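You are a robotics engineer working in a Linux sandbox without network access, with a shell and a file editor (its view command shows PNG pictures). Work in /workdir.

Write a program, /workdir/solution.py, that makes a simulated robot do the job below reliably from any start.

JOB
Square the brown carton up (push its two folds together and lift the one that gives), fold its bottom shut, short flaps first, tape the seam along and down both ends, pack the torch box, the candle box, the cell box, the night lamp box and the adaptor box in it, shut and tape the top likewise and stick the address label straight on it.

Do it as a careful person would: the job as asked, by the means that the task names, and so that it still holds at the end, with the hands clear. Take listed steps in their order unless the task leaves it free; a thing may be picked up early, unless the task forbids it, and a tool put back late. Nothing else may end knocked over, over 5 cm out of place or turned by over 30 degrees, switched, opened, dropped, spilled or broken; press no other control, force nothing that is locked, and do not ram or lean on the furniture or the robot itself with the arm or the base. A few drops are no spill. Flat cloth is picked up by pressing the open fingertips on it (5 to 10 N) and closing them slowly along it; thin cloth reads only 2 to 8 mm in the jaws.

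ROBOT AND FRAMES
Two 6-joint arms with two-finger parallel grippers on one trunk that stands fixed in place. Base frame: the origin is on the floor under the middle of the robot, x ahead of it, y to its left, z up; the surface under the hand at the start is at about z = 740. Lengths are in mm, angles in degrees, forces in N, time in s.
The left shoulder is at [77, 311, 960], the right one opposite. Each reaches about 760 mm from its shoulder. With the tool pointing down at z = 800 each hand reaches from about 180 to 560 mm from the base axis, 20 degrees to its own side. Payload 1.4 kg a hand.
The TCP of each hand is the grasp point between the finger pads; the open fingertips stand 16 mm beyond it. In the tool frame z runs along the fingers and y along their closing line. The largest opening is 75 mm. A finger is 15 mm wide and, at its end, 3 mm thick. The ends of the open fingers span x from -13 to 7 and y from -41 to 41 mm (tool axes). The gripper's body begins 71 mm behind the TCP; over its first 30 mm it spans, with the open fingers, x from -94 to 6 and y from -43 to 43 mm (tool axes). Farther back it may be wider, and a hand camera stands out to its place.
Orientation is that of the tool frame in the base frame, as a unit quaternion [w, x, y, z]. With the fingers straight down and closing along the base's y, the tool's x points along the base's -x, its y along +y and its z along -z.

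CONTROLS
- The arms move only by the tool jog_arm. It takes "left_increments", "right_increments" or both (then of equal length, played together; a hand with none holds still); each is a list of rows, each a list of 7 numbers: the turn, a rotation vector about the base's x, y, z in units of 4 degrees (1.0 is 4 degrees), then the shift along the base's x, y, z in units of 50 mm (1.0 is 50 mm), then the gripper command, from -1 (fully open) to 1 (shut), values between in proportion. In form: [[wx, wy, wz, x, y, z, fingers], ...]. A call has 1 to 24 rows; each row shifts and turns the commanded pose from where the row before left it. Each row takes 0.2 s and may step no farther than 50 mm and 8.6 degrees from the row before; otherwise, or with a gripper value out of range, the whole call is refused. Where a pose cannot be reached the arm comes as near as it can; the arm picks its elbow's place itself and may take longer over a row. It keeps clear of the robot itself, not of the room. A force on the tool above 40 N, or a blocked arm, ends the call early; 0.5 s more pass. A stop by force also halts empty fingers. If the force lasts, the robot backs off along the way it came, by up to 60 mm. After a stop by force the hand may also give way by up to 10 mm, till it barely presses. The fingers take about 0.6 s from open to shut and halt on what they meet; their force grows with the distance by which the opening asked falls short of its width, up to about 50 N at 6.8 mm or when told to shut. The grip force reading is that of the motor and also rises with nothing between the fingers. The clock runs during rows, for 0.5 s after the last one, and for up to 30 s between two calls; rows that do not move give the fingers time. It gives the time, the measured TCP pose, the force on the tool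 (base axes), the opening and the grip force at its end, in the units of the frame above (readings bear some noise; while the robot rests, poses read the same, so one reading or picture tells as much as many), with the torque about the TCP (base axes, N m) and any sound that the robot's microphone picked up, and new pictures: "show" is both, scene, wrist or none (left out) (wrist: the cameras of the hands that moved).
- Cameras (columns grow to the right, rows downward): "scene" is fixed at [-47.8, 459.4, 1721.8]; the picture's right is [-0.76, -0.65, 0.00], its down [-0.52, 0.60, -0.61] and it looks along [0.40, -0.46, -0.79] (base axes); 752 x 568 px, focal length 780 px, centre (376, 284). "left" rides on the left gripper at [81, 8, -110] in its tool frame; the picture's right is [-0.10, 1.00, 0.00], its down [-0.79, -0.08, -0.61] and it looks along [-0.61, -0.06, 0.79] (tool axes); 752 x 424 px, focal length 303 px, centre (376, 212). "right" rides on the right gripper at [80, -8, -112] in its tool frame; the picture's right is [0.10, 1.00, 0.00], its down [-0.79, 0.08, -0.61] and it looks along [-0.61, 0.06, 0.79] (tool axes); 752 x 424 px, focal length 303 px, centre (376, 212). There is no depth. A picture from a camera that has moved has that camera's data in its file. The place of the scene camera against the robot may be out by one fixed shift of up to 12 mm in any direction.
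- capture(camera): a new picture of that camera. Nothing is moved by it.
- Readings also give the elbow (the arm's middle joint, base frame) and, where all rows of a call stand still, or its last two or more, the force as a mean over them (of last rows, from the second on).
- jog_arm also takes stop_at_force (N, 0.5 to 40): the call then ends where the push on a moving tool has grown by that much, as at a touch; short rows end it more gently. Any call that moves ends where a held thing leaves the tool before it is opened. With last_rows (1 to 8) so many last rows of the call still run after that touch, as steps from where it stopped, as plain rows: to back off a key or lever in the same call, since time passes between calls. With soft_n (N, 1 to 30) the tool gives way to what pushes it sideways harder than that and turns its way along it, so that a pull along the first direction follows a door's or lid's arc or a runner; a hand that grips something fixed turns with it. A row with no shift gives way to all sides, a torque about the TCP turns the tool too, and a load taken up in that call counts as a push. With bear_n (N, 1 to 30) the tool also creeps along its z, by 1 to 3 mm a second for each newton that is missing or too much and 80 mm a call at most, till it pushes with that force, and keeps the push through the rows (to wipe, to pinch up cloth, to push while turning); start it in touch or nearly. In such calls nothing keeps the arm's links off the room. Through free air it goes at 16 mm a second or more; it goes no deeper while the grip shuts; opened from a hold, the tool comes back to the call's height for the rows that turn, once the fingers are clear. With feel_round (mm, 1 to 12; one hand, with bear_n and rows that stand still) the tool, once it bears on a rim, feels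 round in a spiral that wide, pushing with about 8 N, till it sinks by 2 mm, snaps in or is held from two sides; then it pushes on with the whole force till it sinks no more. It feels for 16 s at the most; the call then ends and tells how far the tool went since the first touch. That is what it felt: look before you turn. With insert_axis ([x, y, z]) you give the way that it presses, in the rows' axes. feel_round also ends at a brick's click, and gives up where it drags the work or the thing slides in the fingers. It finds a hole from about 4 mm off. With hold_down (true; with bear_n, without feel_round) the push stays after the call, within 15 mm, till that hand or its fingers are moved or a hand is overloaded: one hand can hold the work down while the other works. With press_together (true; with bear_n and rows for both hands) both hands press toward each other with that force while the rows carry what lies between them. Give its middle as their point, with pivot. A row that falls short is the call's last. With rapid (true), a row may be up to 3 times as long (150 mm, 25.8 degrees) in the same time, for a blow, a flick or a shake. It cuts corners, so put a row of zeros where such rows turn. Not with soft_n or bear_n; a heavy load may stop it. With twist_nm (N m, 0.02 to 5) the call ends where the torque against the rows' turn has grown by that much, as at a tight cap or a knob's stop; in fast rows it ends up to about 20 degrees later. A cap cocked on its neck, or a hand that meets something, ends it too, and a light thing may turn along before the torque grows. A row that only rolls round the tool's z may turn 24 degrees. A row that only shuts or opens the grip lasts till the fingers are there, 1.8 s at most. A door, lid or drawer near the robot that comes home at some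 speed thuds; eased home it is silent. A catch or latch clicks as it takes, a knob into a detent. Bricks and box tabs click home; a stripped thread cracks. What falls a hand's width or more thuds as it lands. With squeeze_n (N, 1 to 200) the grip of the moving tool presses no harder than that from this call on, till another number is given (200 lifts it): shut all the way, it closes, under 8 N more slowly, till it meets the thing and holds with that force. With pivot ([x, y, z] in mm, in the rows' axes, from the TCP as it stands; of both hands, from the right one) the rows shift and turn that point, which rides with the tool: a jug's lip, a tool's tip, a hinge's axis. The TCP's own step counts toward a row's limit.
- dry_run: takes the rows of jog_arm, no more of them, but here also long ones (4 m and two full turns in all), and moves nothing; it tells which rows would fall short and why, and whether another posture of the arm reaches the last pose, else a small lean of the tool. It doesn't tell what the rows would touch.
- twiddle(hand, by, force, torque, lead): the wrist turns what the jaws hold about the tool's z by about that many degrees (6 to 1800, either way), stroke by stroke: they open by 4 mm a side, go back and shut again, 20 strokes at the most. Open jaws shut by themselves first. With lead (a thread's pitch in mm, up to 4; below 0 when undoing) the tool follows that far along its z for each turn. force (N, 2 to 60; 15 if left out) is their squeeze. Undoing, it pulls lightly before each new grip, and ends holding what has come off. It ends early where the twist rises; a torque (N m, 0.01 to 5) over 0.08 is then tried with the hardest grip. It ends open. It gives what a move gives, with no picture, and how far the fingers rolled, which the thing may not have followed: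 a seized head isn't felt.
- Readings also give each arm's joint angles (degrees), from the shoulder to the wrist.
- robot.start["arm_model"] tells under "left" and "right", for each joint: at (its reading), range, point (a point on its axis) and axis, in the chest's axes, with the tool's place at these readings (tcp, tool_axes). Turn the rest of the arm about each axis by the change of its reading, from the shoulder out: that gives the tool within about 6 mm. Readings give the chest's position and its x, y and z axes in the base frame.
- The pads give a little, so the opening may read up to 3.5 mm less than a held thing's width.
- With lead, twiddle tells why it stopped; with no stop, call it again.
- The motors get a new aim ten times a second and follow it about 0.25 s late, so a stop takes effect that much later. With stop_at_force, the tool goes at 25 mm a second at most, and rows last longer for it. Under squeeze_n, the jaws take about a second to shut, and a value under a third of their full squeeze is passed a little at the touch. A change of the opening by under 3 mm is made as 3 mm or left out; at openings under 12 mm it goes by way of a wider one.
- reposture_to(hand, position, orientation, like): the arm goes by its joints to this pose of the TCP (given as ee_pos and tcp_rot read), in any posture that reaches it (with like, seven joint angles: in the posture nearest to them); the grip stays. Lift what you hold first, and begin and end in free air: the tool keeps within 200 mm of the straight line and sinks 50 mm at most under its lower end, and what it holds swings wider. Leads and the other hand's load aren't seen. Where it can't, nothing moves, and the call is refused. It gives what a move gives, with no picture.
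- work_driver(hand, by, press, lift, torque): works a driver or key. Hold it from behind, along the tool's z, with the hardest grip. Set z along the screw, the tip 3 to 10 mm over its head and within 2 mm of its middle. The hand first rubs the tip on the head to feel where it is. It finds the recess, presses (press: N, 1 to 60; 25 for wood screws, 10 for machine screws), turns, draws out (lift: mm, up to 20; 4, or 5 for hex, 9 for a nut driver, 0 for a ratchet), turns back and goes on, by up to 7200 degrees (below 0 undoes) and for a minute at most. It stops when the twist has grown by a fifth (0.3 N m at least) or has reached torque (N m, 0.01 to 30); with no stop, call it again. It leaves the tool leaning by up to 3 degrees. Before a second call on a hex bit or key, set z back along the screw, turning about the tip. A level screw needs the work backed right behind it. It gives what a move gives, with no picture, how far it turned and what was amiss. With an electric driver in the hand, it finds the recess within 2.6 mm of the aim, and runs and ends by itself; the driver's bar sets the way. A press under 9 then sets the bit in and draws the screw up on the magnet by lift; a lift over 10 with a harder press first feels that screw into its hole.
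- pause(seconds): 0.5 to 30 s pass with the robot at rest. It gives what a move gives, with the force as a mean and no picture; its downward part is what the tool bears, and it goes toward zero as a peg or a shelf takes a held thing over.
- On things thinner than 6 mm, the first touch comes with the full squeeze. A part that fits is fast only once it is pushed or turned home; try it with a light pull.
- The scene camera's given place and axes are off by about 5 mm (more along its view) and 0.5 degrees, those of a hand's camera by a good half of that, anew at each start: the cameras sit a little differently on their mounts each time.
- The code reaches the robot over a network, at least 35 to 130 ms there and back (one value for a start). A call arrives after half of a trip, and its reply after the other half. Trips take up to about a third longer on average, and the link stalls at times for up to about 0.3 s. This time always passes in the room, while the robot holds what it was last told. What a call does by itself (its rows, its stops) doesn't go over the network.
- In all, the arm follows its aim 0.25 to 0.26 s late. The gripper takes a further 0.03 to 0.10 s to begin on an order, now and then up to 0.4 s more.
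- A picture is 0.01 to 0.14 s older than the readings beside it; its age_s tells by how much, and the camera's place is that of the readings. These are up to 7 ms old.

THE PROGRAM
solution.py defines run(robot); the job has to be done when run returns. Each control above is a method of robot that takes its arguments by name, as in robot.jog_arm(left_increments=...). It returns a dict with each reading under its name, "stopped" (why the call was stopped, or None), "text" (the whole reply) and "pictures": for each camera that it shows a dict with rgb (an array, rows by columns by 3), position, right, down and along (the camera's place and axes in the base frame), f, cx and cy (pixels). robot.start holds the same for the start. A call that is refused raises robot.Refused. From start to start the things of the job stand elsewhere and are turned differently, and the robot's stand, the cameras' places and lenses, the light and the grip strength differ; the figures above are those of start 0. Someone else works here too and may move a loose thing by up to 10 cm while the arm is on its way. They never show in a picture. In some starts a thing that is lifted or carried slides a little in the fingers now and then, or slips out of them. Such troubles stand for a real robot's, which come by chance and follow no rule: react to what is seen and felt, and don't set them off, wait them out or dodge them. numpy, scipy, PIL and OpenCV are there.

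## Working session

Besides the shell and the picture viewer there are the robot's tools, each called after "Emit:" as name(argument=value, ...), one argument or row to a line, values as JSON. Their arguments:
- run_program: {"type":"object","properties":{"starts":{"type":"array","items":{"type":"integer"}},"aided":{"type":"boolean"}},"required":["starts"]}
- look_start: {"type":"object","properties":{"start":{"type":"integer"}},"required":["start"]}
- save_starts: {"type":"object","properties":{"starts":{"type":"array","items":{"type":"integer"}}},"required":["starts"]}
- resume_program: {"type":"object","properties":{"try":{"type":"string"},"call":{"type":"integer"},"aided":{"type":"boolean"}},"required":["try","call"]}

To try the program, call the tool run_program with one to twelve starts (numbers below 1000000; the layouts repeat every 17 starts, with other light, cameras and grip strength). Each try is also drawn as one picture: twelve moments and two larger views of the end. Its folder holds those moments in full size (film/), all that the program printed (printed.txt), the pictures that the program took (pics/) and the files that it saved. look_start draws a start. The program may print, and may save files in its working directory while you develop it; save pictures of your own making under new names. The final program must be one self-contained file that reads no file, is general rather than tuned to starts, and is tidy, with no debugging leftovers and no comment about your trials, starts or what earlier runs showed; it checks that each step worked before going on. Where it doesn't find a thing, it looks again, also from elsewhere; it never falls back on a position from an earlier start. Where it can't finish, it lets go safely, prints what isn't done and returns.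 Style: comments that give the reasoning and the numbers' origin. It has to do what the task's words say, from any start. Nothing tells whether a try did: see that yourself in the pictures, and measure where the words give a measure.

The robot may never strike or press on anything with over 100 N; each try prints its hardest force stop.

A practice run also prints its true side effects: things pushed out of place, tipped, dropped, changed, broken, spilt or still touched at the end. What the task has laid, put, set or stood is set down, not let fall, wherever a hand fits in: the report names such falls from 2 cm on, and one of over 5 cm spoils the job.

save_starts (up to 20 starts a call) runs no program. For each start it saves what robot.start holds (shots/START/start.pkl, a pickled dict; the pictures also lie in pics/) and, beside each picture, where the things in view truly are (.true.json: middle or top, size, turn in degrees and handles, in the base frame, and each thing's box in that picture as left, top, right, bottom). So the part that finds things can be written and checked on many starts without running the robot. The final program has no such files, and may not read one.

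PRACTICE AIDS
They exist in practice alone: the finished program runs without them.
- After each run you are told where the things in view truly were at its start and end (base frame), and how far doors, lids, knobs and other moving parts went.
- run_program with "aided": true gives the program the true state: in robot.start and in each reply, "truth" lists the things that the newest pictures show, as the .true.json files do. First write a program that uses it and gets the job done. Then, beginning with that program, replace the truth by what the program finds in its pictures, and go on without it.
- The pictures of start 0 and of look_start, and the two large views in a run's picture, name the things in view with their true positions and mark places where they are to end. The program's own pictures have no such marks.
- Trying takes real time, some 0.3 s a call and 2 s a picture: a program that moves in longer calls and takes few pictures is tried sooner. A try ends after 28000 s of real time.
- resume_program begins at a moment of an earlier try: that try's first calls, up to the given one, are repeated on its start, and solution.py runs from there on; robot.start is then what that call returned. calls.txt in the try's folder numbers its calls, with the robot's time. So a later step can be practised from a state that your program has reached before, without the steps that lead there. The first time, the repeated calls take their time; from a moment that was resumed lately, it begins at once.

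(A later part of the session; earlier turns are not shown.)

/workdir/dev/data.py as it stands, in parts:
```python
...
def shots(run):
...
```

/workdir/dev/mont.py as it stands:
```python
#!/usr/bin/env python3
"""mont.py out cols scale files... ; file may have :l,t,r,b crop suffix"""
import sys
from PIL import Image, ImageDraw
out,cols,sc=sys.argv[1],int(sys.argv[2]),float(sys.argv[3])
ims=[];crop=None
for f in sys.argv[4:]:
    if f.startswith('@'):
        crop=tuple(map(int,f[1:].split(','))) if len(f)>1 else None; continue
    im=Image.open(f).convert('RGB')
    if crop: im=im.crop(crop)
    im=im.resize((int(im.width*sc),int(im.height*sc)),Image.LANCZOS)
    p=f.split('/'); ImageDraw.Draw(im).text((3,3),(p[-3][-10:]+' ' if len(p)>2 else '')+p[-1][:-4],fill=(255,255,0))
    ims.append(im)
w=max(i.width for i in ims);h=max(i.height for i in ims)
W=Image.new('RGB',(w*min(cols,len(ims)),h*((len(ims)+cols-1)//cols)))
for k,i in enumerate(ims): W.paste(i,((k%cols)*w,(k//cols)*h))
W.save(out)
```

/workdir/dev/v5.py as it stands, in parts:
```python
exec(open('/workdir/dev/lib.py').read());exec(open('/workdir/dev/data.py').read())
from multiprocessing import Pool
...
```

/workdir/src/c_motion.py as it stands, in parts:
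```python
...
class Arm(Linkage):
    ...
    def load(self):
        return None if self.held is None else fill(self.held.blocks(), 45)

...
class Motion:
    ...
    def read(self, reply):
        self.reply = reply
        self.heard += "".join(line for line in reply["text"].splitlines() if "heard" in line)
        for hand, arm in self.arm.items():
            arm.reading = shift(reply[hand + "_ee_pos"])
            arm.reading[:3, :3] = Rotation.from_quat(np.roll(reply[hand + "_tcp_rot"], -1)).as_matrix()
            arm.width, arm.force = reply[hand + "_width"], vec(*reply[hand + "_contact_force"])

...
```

```bash
cd /workdir; cat /tmp/simall.txt; cat runs/041_start5/out.txt | cut -c1-220
```

```text
0 ok sim 710s calls 393 pics 111 cpu 42s 
     !! IK tip_over 239 left [ 21.3  65.5  13.8  59.   38.4 -13.8] -10.7 
     !! IK move_box 84 right [ 58.   79.8  13.8  86.4  90.  109.4] -6.8 
     pack the cell box  risk 2.38 (| | palm:-3 | | palm:8 | | | | | | |)
1 ok sim 681s calls 375 pics 107 cpu 43s 
     !! IK tip_over 239 left [15.5 59.9 13.8 78.  51.1 -2.6] -8.5 
     reach the torch box  risk 1.29 (risk150:70 | palm:-0 | | | |)
3 8 packing the night lamp box: no room to reach the night lamp box sim 379s calls 202 pics 62 cpu 27s 
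     !! IK tip_over 239 left [ 19.1  66.5  13.8  55.7  36.2 -13.8] -10.8 
     pack the cell box  risk 1.22 (| | joint:6 palm:1 | | joint:5 | | | | | | |) 
     reach the night lamp box  risk 3528.28 (risk150:304 | joint:-20 palm:-29 arm:14 | joint:-22 palm:1 | | |)
2 ok sim 697s calls 385 pics 108 cpu 76s 
     !! IK tip_over 239 left [ 22.1  66.1  13.8  58.2  36.2 -16.1] -11.7 
     reach the torch box  risk 1.47 (risk150:288 | joint:7 finger:-0 | | | |) 
     reach the adaptor box  risk 2.66 (risk150:296 | palm:9 | joint:2 palm:-2 | | |)
7 1 standing it up: no room to reach the torch box sim 45s calls 23 pics 6 cpu 5s 
     reach the torch box  risk 7.50 (risk150:162 | finger:-4 palm:7 | finger:-0 | | |)
6 ok sim 712s calls 395 pics 111 cpu 80s 
     !! IK tip_over 239 left [ 20.4  64.6  13.8  61.5  40.7 -13.1] -10.6 
     pack the cell box  risk 2.38 (| | palm:-3 | | palm:8 | | | | | | |) 
     pack the night lamp box  risk 1.02 (| | joint:6 palm:1 | | joint:7 | | | | | | |) 
     !! IK stick_label 58 left [33.8 67.1 19.4 80.5 80.2 93.5] -0.6
8 ok sim 627s calls 346 pics 100 cpu 41s 
     !! IK tip_over 239 left [ 16.5  61.2  13.8  73.7  49.2 -11. ] -10.7
9 ok sim 703s calls 394 pics 111 cpu 59s 
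     !! IK tip_over 239 left [ 19.   63.9  13.8  63.7  42.8 -12.1] -10.6 
     pack the cell box  risk 1.29 (| | joint:5 finger:5 palm:0 | | joint:4 | | | | | | |)
10 ok sim 711s calls 393 pics 111 cpu 71s 
     reach the adaptor box  risk 2.80 (risk6:8 risk150:145 risk8:16 | | joint:4 finger:-1 palm:9 | | | finger:5) 
     !! IK tip_over 239 left [ 15.5  67.1  13.8  55.2  33.9 -16.6] -11.6 
     pack the cell box  risk 2.38 (| | palm:-3 | | palm:8 | | | | | | |) 
     pack the night lamp box  risk 2.21 (| | joint:5 palm:-3 | | joint:-2 | | | | | | |) 
     fold the flaps  risk 1.52 (| | | | | | | | pair:1 | | | joint:5 | | | | palm:5 | | palm:5) 
     !! IK leave_flaps 348 right [ 18.7  63.7  23.   88.8  58.6 -57.6] -0.8
13 9 packing the adaptor box: no room to reach the adaptor box sim 429s calls 226 pics 71 cpu 32s 
     !! IK tip_over 239 left [ 16.   65.6  13.8  61.8  35.6 -18.9] -11.7 
     reach the adaptor box  risk 87.79 (risk150:265 | joint:-3 palm:-15 arm:12 | joint:-10 palm:-9 | | |)
gauge [-4.8 -0.2  0. ] 0.3 [ 0.5  0.9 -1.1 -0.5  1.6  0.3] [-0.4  0.8 -0.3  0.6 -0.3 -0.2]
   see #43 carton 0.96 [415. -42. 746.] -90.3 c 2.0 [0. 0. 0. 0.] err [ 0. -0. -0.] | [410, 35, 742] yaw -90.0 tilt 0 lw=2 rw=2
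   see #43 table 0.71 [588. -45. 740.] -0.3
   see #43 gun 0.97 [ 350. -373.  769.] 2.1 err [1. 0. 0.] 0.4 tilt 0
   see #43 feeder 0.85 [ 633. -213.  815.] -0.1 err [-1.  0.  0.] 0.2 tilt 0
   see #43 board 0.92 [783. 114. 873.] -0.0
   see #43 torch box 0.95 [408. 398. 759.] -8.9 err [-1.  1.  0.] -0.6 tilt 0
   see #43 candle box 0.83 [289. 288. 755.] 92.9 err [-1.  1.  0.] 0.2 tilt 0
   see #43 cell box 0.91 [654. 253. 752.] -22.4 err [0. 1. 0.] -1.1 tilt 0
   see #43 night lamp box 0.91 [496. 238. 760.] -4.1 err [-0.  0.  0.] 0.2 tilt 0
   see #43 adaptor box 0.90 [611.  52. 760.] -100.5 err [0. 0. 0.] -0.2 tilt 0
== 0 squaring the carton call 43 t=62 cpu=13
   see #48 carton 0.87 [413. -43. 746.] -90.1 c 1.8 [0. 0. 0. 0.] err [-1. -1.  0.] | [410, 35, 742] yaw -90.0 tilt 0 lw=2 rw=2
  squaring here 0.22 [ 27.  -18.1  34.5  24.8  16.3 -11.3]
  pin [-114.5   30.1    7.2]
   10 [15.5 -6.6  4.9]
   20 [20.1 -9.2  2.5]
   #61 [415, 42, 792] yaw -86.0 tilt 24 lw=2 rw=2
   32 [ 28.8 -12.1  -3.8]
   45 [ 36.3 -18.1 -14.6]
   60 [ 46.4 -19.5 -34. ]
   #65 [412, 68, 828] yaw -79.0 tilt 34 fbf=-3 lbf=3 lw=2 rw=2
   75 [ 57.1 -17.7 -52.5]
   90 [ 72.4  -6.4 -74.9]
   105 [-14.9  19.1  -3.6]
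!! TROUBLE the fold did not give
   #70 [378, 162, 774] yaw -58.0 tilt 10 lw=2 rw=2
   see #79 carton 0.50 [419.  96. 777.] -59.8 c 12.2 [0. 0. 0. 0.] err [ -2.  -0. -15.] | [378, 162, 774] yaw -58.0 tilt 10 lw=2 rw=2
   see #84 carton 0.33 [434. 169. 777.] 37.0 c 20.0 [0. 0. 0. 0.] err [ -6. -34. -24.] | [378, 162, 774] yaw -58.0 tilt 10 lw=2 rtf=2 rw=2
   see #89 carton 0.48 [416. 100. 777.] -59.5 c 12.6 [0. 0. 0. 0.] err [ -5.   3. -15.] | [378, 162, 774] yaw -58.0 tilt 10 lw=2 rtf=2 rw=2
   see #94 carton 0.52 [440. 183. 777.] 30.8 c 16.7 [0. 0. 0. 0.] err [ -6. -14. -20.] | [378, 162, 774] yaw -58.0 tilt 10 lw=2 rtf=2 rw=2
!! TROUBLE the carton can't be found
   #95 [378, 162, 774] yaw -58.0 tilt 10 lw=2 rtf=2 rw=2
   see #104 carton 0.38 [407. 134. 777.] -59.1 c 10.9 [0. 0. 0. 0.] err [-15.  37. -13.] | [378, 162, 774] yaw -58.0 tilt 10 lw=2 rtf=2 rw=2
   see #109 carton 0.42 [439. 178. 777.] 28.5 c 16.9 [0. 0. 0. 0.] err [ -8. -17. -21.] | [378, 162, 774] yaw -58.0 tilt 10 lw=2 rtf=2 rw=2
   see #114 carton 0.43 [403. 132. 777.] -57.9 c 11.4 [0. 0. 0. 0.] err [-20.  34. -14.] | [378, 162, 774] yaw -58.0 tilt 10 lw=2 rtf=2 rw=2
   see #119 carton 0.45 [420. 103. 777.] 118.6 c 15.5 [0. 0. 0. 0.] err [ 2.  6. 25.] | [378, 162, 774] yaw -58.0 tilt 10 lw=2 rtf=2 rw=2
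!! TROUBLE the carton can't be found
   #120 [378, 162, 774] yaw -58.0 tilt 10 lw=2 rtf=2 rw=2
   #125 [378, 162, 774] yaw -58.0 tilt 10 lw=2 rtf=2 rw=2
END 0 squaring the carton: the carton can't be found
```

```bash
cd /workdir && for s in 12 14 15 16; do echo S$s; grep -v "see #43\|see #4[0-9] [^c]" runs/041_start$s/out.txt | grep "gauge\|pin\|squaring here\|plan\|^   \(10\|32\|60\|90\) \|TROU" | head -22| cut -c1-160; done; cat dev/e5.py dev/e9.py | cut -c1-240; python dev/mont.py /tmp/m.png 2 1 runs/041_start12/pics/06{1,5}_scene.png runs/041_start5/pics/06{1,5}_scene.png
```

```text
S12
gauge [ 1.8 -2.9  0. ] -0.3 [ 0.4  1.1 -0.1  1.2  2.5 -0.6] [ 0.4  0.1  0.3  0.8  0.3 -1.2]
  squaring here 0.36 [ 24.4 -21.7  35.   27.9  26.7  -3.5]
  pin [-120.8   32.2    1.8]
   10 [13.3 -2.5  6.6]
   32 [11.4  1.8  9.5]
   60 [ 3.2  3.5 -1.9]
   90 [ 6.2  1.3 -5.5]
!! TROUBLE the fold did not give
  squaring here 1.71 [25.   2.2 -5.4 31.9  2.4 15.7]
  squaring here 1.77 [24.9  1.2 -7.6 33.5  5.8 13.6]
  squaring here 1.72 [25.1  1.9 -6.6 31.9  7.4 11.5]
  pin [-122.    -7.9    1.3]
   32 [ 1.  16.6 25. ]
   60 [-3.   6.6 19.4]
   90 [-7.8 16.9 -0.1]
!! TROUBLE the fold did not give
  squaring here 4.90 [27.3 13.9 35.  30.4 12.4 21.6]
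  squaring here 4.98 [27.3 13.6 35.  28.7  8.5 21.9]
  squaring here 5.33 [27.3 13.6 35.  32.  -3.9 10.2]
  plan square up [27.3 13.9 35.  34.1 -1.1  1.7] risk 4.72
!! TROUBLE no room to square up
S14
gauge [-4.4  1.4  0. ] -0.3 [ 0.   0.3  0.   1.6  1.  -1.1] [ 0.3  0.7 -0.5 -1.5  0.9 -0.6]
  squaring here 0.18 [ 21.2 -31.8  28.3  29.8  17.8  -6.4]
  pin [-124.7   29.1    0.5]
   10 [9.7 2.6 6.6]
   32 [5.4 5.3 5.9]
   60 [-12.   18.   16.7]
!! TROUBLE the fold did not give
  squaring here 100.79 [22.7 15.  -6.8 23.7 38.2 18.2]
  plan square up [ 32.3 -23.7  26.7  30.5   6.   -4.1  77.1 -72.6  -9.7] risk 0.14
  plan slide the carton [ 0.1 -0.2  0. ] risk 0.00
  squaring here 0.50 [ 34.9 -35.  -10.   30.   38.1 -13. ]
!! TROUBLE the arm was stopped on its way
  squaring here 0.53 [ 34.6 -35.   -9.6  30.7  38.1  -8.2]
  pin [-120.5    0.4  -16.7]
   10 [-5.3 45.6 15.2]
   32 [-8.9 39.7 24.5]
!! TROUBLE the fold did not give
S15
gauge [-2.1 -3.8  0. ] -0.5 [-0.2 -0.   0.9  1.3  0.6 -0.2] [-0.3  0.8  0.1 -3.5 -3.   2.5]
  squaring here 3.30 [ 20.  -31.5   5.4  30.5  19.1  -4.9]
  plan square up [ 28.4 -28.9  31.9  31.6  11.2  -9.   49.  -32.9 -17.7] risk 0.14
  plan slide the carton [ 0.  -0.4  0.1] risk 0.00
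  squaring here 0.22 [ 22.4 -31.2  29.6  32.   19.1  -5.7]
  pin [-124.1   28.7    1.6]
   10 [11.5 -8.8  1.6]
   32 [  8.5  -0.7 -10.6]
   60 [4.7 2.8 4. ]
   90 [ 29.2  10.  -37.5]
!! TROUBLE the fold did not give
  squaring here 10.63 [20.  15.   5.  35.4 12.8 -3.9]
  squaring here 4.70 [20.  15.   8.2 31.4 32.1 33.3]
  plan square up [  32.8  -23.2   19.1   29.3   15.3    3.6   37.  -139.3  -14.2] risk 0.18
  plan slide the carton [-0.3 -1.   0.1] risk 0.00
  squaring here 10924402.23 [ 20.   15.  -10.   26.7  21.4  35. ]
!! TROUBLE the carton can't be found
!! TROUBLE the carton can't be found
S16
gauge [-13.2  -1.2   0. ] 0.2 [-1.3  0.5 -0.6 -5.1 -3.9 -1.2] [-0.1  0.9 -0.4 -0.6  0.3 -0.9]
  squaring here 0.05 [ 36.9  -6.5  10.4  32.1  22.5 -17.9]
  pin [-124.9   12.8    0.1]
   10 [-9.8 35.1 12.1]
   32 [-13.6  32.1  19.9]
!! TROUBLE the fold did not give
  squaring here 0.06 [37.6 -6.1 10.  33.7  5.8 -0.8]
  pin [-130.5   16.4  -15.5]
   10 [-9.1 27.  12.6]
   32 [-5.9 22.  17.7]
!! TROUBLE the fold did not give
!! TROUBLE the carton can't be found
def run(robot):
    x = X(robot)
    T=brief(x)
    c=np.array(T['brown carton']['centre']); c[2]=740; A=rz(T['brown carton']['yaw']+90)
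    W=lambda a,b,z: c+A@[a,b,z]
    RL=A@ry(-20)@rz(-90)@DOWN
    RR=A@rx(35)@DOWN
    x.go(right=tip(W(-30,-274,50),RR),gr=0,gl=0)
    x.go(left=[tip(W(-60,-10,100),RL),tip(W(-137,-10,30),RL),tip(W(-137,-10,5),RL)],tag='a')
    settle(x,left=tip(W(-137,-10,7),RL))
    x.go(left=(x.cmd['left'][0]+A@[20,0,0],RL),v=20,tag='b',show='both'); brief(x)
    x.go(left=(x.cmd['left'][0]+A@[0,0,-25],RL),v=30,tag='c',show='both'); brief(x)
    x.go(right=[tip(W(-30,-274,-4),RR),tip(W(-30,-248,-4),RR)],v=50,tag='d')
    for z in (15,30,45,60):
        x.go(right=tip(W(-30,-248+z*z/300,z),RR),left=x.cmd['left'],v=30,tag='e',show='both'); brief(x)
def run(robot):
    x = X(robot)
    T=brief(x)
    c=np.array(T['brown carton']['centre']); c[2]=740; A=rz(T['brown carton']['yaw']+90)
    W=lambda a,b,z: c+A@[a,b,z]
    RL=A@ry(-25)@rz(-90)@DOWN
    RR=A@rx(35)@DOWN;lo=np.array([-3,-18,16.])
    x.go(right=tip(W(0,-274,50),RR,lo),gr=36,gl=0)
    x.go(left=[tip(W(-60,20,100),RL),tip(W(-137,20,30),RL),tip(W(-137,20,5),RL)],tag='a')
    settle(x,left=tip(W(-137,20,7),RL))
    x.go(left=(x.cmd['left'][0]+A@[20,0,0],RL),v=20,tag='b')
    x.go(left=(x.cmd['left'][0]+A@[0,0,-25],RL),v=30,tag='c')
    x.go(right=[tip(W(0,-274,-2),RR,lo),tip(W(0,-246,-2),RR,lo)],v=50,tag='d')
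    def arc(t,Ft=3,Fr=6,out=0):
        r=np.array([0,-np.cos(np.radians(t)),np.sin(np.radians(t))]);tg=np.array([0,r[2],-r[1]])
        p=np.array([0,-110,3.5])+(150+out)*r+[0,21/np.tan(np.radians(max(t,55))),-21+3.5];p[2]=max(p[2],0)
        return push('right',tip(W(*p),RR,lo),A@(Ft*tg-Fr*r),lo)
    for t in (15,30,45,60,75,90):
        x.go(right=[arc(t-7),arc(t)],v=40,tag=str(t),show='scene'); brief(x)
    x.go(left=[(x.cmd['left'][0]+[-15,0,50],RL),(x.cmd['left'][0]+[-15,120,100],RL)],show='scene'); brief(x)
    x.go(left=jpath(x,'left',cam_pose('left',W(-50,0,75),330,-50,35)),show='both'); brief(x)
    for t in (105,120,135):
        x.go(right=[arc(t-7),arc(t)],v=40,tag=str(t),show='scene'); brief(x)
    x.go(right=[arc(t,0,0,10) for t in (120,105,90,75,60)],v=60,show='scene'); brief(x)
    x.go(right=arc(60,0,0,60),left=x.cmd['left'],hold=15,show='both'); brief(x)
    x.save()Traceback (most recent call last):
  File "/workdir/dev/mont.py", line 10, in <module>
    im=Image.open(f).convert('RGB')
       ~~~~~~~~~~^^^
    fp = builtins.open(filename, "rb")
FileNotFoundError: [Errno 2] No such file or directory: 'runs/041_start12/pics/061_scene.png'
```

View /tmp/m.png

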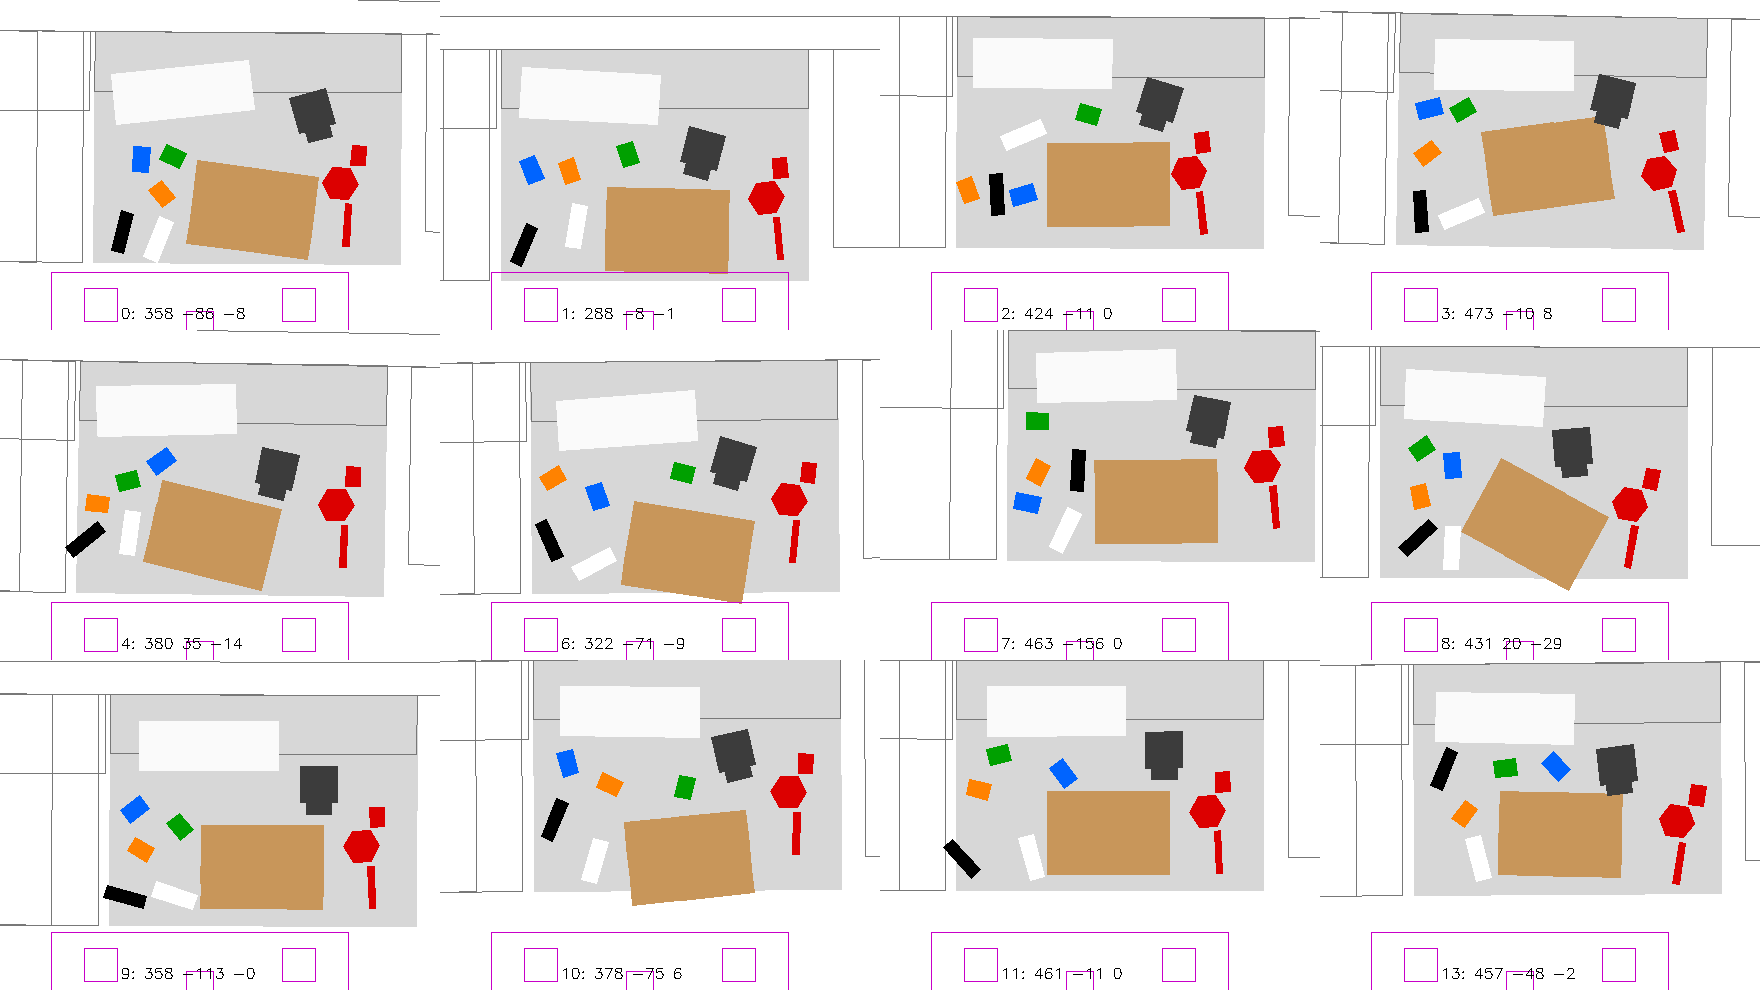

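```bash
cd /workdir && cat > dev/pic.py <<'EOF'
"""python dev/pic.py cols scale [@l,t,r,b] RUN:n,n,n ...  -> /tmp/m.png  (RUN like 41.12)"""
import sys,cv2,numpy as np,pickle,glob,os
exec(open('/workdir/dev/data.py').read().split('def rgb')[0])
cols,k=int(sys.argv[1]),float(sys.argv[2]);ims=[];crop=None
if os.path.exists('/tmp/m.png'): os.remove('/tmp/m.png')
for a in sys.argv[3:]:
    if a[0]=='@': crop=[int(v) for v in a[1:].split(',')] if a[1:] else None;continue
    r,ns=a.split(':');S=shots('%03d_start%s'%(int(r.split('.')[0]),r.split('.')[1]))
    for n in ns.split(','):
        s=min(S,key=lambda s:abs(s['n']-int(n)));im=cv2.imread(s['file'])
        if crop: im=im[crop[1]:crop[3],crop[0]:crop[2]]
        im=np.uint8(255*(cv2.resize(im,None,fx=k,fy=k,interpolation=cv2.INTER_AREA if k<1 else cv2.INTER_CUBIC)/255.)**.8);cv2.putText(im,'%s #%d'%(r,s['n']),(3,14),0,.5,(0,255,255));ims.append(im)
h,w=(max(i.shape[j] for i in ims) for j in (0,1));ims=[np.pad(i,((0,h-i.shape[0]),(0,w-i.shape[1]),(0,0))) for i in ims]
while len(ims)%cols: ims.append(ims[0]*0)
cv2.imwrite('/tmp/m.png',np.vstack([np.hstack(ims[i:i+cols]) for i in range(0,len(ims),cols)]))
EOF
cat >> /tmp/sv.py <<'EOF'
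import pickle
for i in (5,12,14,15,16):
    S=pickle.load(open(f'/workdir/runs/041_start{i}/state_0.pkl','rb'));pickle.dump({n:t[1]['pose'] for n,t in S['things'].items()},open(f'/workdir/dev/lay/{i}.pkl','wb'))
EOF
python /tmp/sv.py
sed -n 11,36p runs/041_start12/out.txt | cut -c1-200; sed -n 11,30p runs/041_start15/out.txt | cut -c1-200;  sed -n 11,28p runs/041_start14/out.txt | cut -c1-200; python dev/pic.py 3 0.8 41.12:61,65,70 41.16:58 41.14:60,64
```

```text
   see #43 adaptor box 0.93 [662.   6. 760.] 100.8 err [ 1. -0.  0.] -0.4 tilt 0
== 0 squaring the carton call 43 t=62 cpu=13
   see #48 carton 0.93 [408. -35. 746.] -89.6 c 1.6 [0. 0. 0. 0.] err [-1.  0.  0.] | [410, 35, 742] yaw -90.0 tilt 0 lw=2 rw=2
  squaring here 0.36 [ 24.4 -21.7  35.   27.9  26.7  -3.5]
  pin [-120.8   32.2    1.8]
   10 [13.3 -2.5  6.6]
   20 [15.9 -2.3  7.2]
   #58 [418, 47, 742] yaw -88.0 tilt 0 lw=19 rw=2
   32 [11.4  1.8  9.5]
   45 [ 5.   4.8 13.1]
   60 [ 3.2  3.5 -1.9]
   #62 [418, 48, 743] yaw -87.0 tilt 1 lbf=2 lw=56 rw=2
   75 [  9.2   3.  -21.9]
   90 [ 6.2  1.3 -5.5]
   105 [-23.2  31.3  -6.1]
!! TROUBLE the fold did not give
   #67 [398, 164, 742] yaw -89.0 tilt 0 lw=44 rw=2
   see #76 carton 0.96 [395. 101. 777.] -88.6 c 25.5 [0. 0. 0. 0.] err [-1. -1.  1.] | [397, 165, 742] yaw -89.0 tilt 0 lw=26 rw=26
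  squaring here 1.71 [25.   2.2 -5.4 31.9  2.4 15.7]
   see #81 carton 0.96 [395. 103. 777.] -88.7 c 26.1 [0. 0. 0. 0.] err [-1.  1.  0.] | [397, 165, 742] yaw -89.0 tilt 0 lw=26 rw=26
  squaring here 1.77 [24.9  1.2 -7.6 33.5  5.8 13.6]
   see #86 carton 0.96 [395. 103. 777.] -88.4 c 25.4 [0. 0. 0. 0.] err [-1.  1.  1.] | [397, 165, 742] yaw -89.0 tilt 0 lw=26 rw=26
  squaring here 1.72 [25.1  1.9 -6.6 31.9  7.4 11.5]
  >> 88 left hand out of reach, approached as far as the arm can: row 20 (row 20: the arm would meet the robot's body; short by 3.0 mm and 1.0 degrees)
  pin [-122.    -7.9    1.3]
   32 [ 1.  16.6 25. ]
   see #43 adaptor box 0.94 [615. -29. 760.] 55.7 err [ 1. -1.  0.] 0.2 tilt 0
== 0 squaring the carton call 43 t=63 cpu=13
   see #48 carton 0.96 [ 410. -193.  746.] -65.5 c 0.9 [0. 0. 0. 0.] err [-2.  0.  1.] | [377, -132, 742] yaw -66.0 tilt 0 lw=2
  squaring here 3.30 [ 20.  -31.5   5.4  30.5  19.1  -4.9]
  plan square up [ 28.4 -28.9  31.9  31.6  11.2  -9.   49.  -32.9 -17.7] risk 0.14
  plan slide the carton [ 0.  -0.4  0.1] risk 0.00
   see #61 carton 0.96 [ 438. -205.  746.] -71.1 c 1.8 [0. 0. 0. 0.] err [-1. -0.  0.] | [412, -141, 742] yaw -71.0 tilt 0 lw=2
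  squaring here 0.22 [ 22.4 -31.2  29.6  32.   19.1  -5.7]
  pin [-124.1   28.7    1.6]
   10 [11.5 -8.8  1.6]
   20 [10.9 -7.2 -1.2]
   #74 [415, -137, 742] yaw -69.0 tilt 0 lw=18
   32 [  8.5  -0.7 -10.6]
   45 [  9.8  -0.4 -37.4]
   60 [4.7 2.8 4. ]
   #78 [413, -129, 742] yaw -68.0 tilt 0 lbf=4 lw=59
   75 [ 15.6   7.9 -18.4]
   90 [ 29.2  10.  -37.5]
   105 [-11.9  16.7   5. ]
!! TROUBLE the fold did not give
   see #43 adaptor box 0.88 [ 627. -156.  760.] -36.0 err [1. 1. 0.] -0.3 tilt 0
== 0 squaring the carton call 43 t=61 cpu=13
   see #48 carton 0.94 [ 426. -218.  746.] -75.8 c 0.6 [0. 0. 0. 0.] err [ 0. -0.  2.] | [402, -146, 742] yaw -76.0 tilt 0 lw=2
  squaring here 0.18 [ 21.2 -31.8  28.3  29.8  17.8  -6.4]
  pin [-124.7   29.1    0.5]
   10 [9.7 2.6 6.6]
   20 [8.5 2.4 5. ]
   #61 [394, -135, 774] yaw -72.0 tilt 16 fbf=-2 lw=2
   32 [5.4 5.3 5.9]
   45 [0.1 9.7 9.7]
   60 [-12.   18.   16.7]
   #65 [344, -58, 790] yaw -71.0 tilt 38 lbf=2 lw=2
!! TROUBLE the fold did not give
   #66 [344, -58, 790] yaw -71.0 tilt 38 lbf=2 lw=2
   see #75 carton 0.75 [ 357. -139.  765.] -81.0 c 2.2 [0. 0. 0. 0.] err [ 0. 12.  8.] | [341, -77, 752] yaw -79.0 tilt 5 lw=2
  squaring here 100.79 [22.7 15.  -6.8 23.7 38.2 18.2]
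  plan square up [ 32.3 -23.7  26.7  30.5   6.   -4.1  77.1 -72.6  -9.7] risk 0.14
  plan slide the carton [ 0.1 -0.2  0. ] risk 0.00
```

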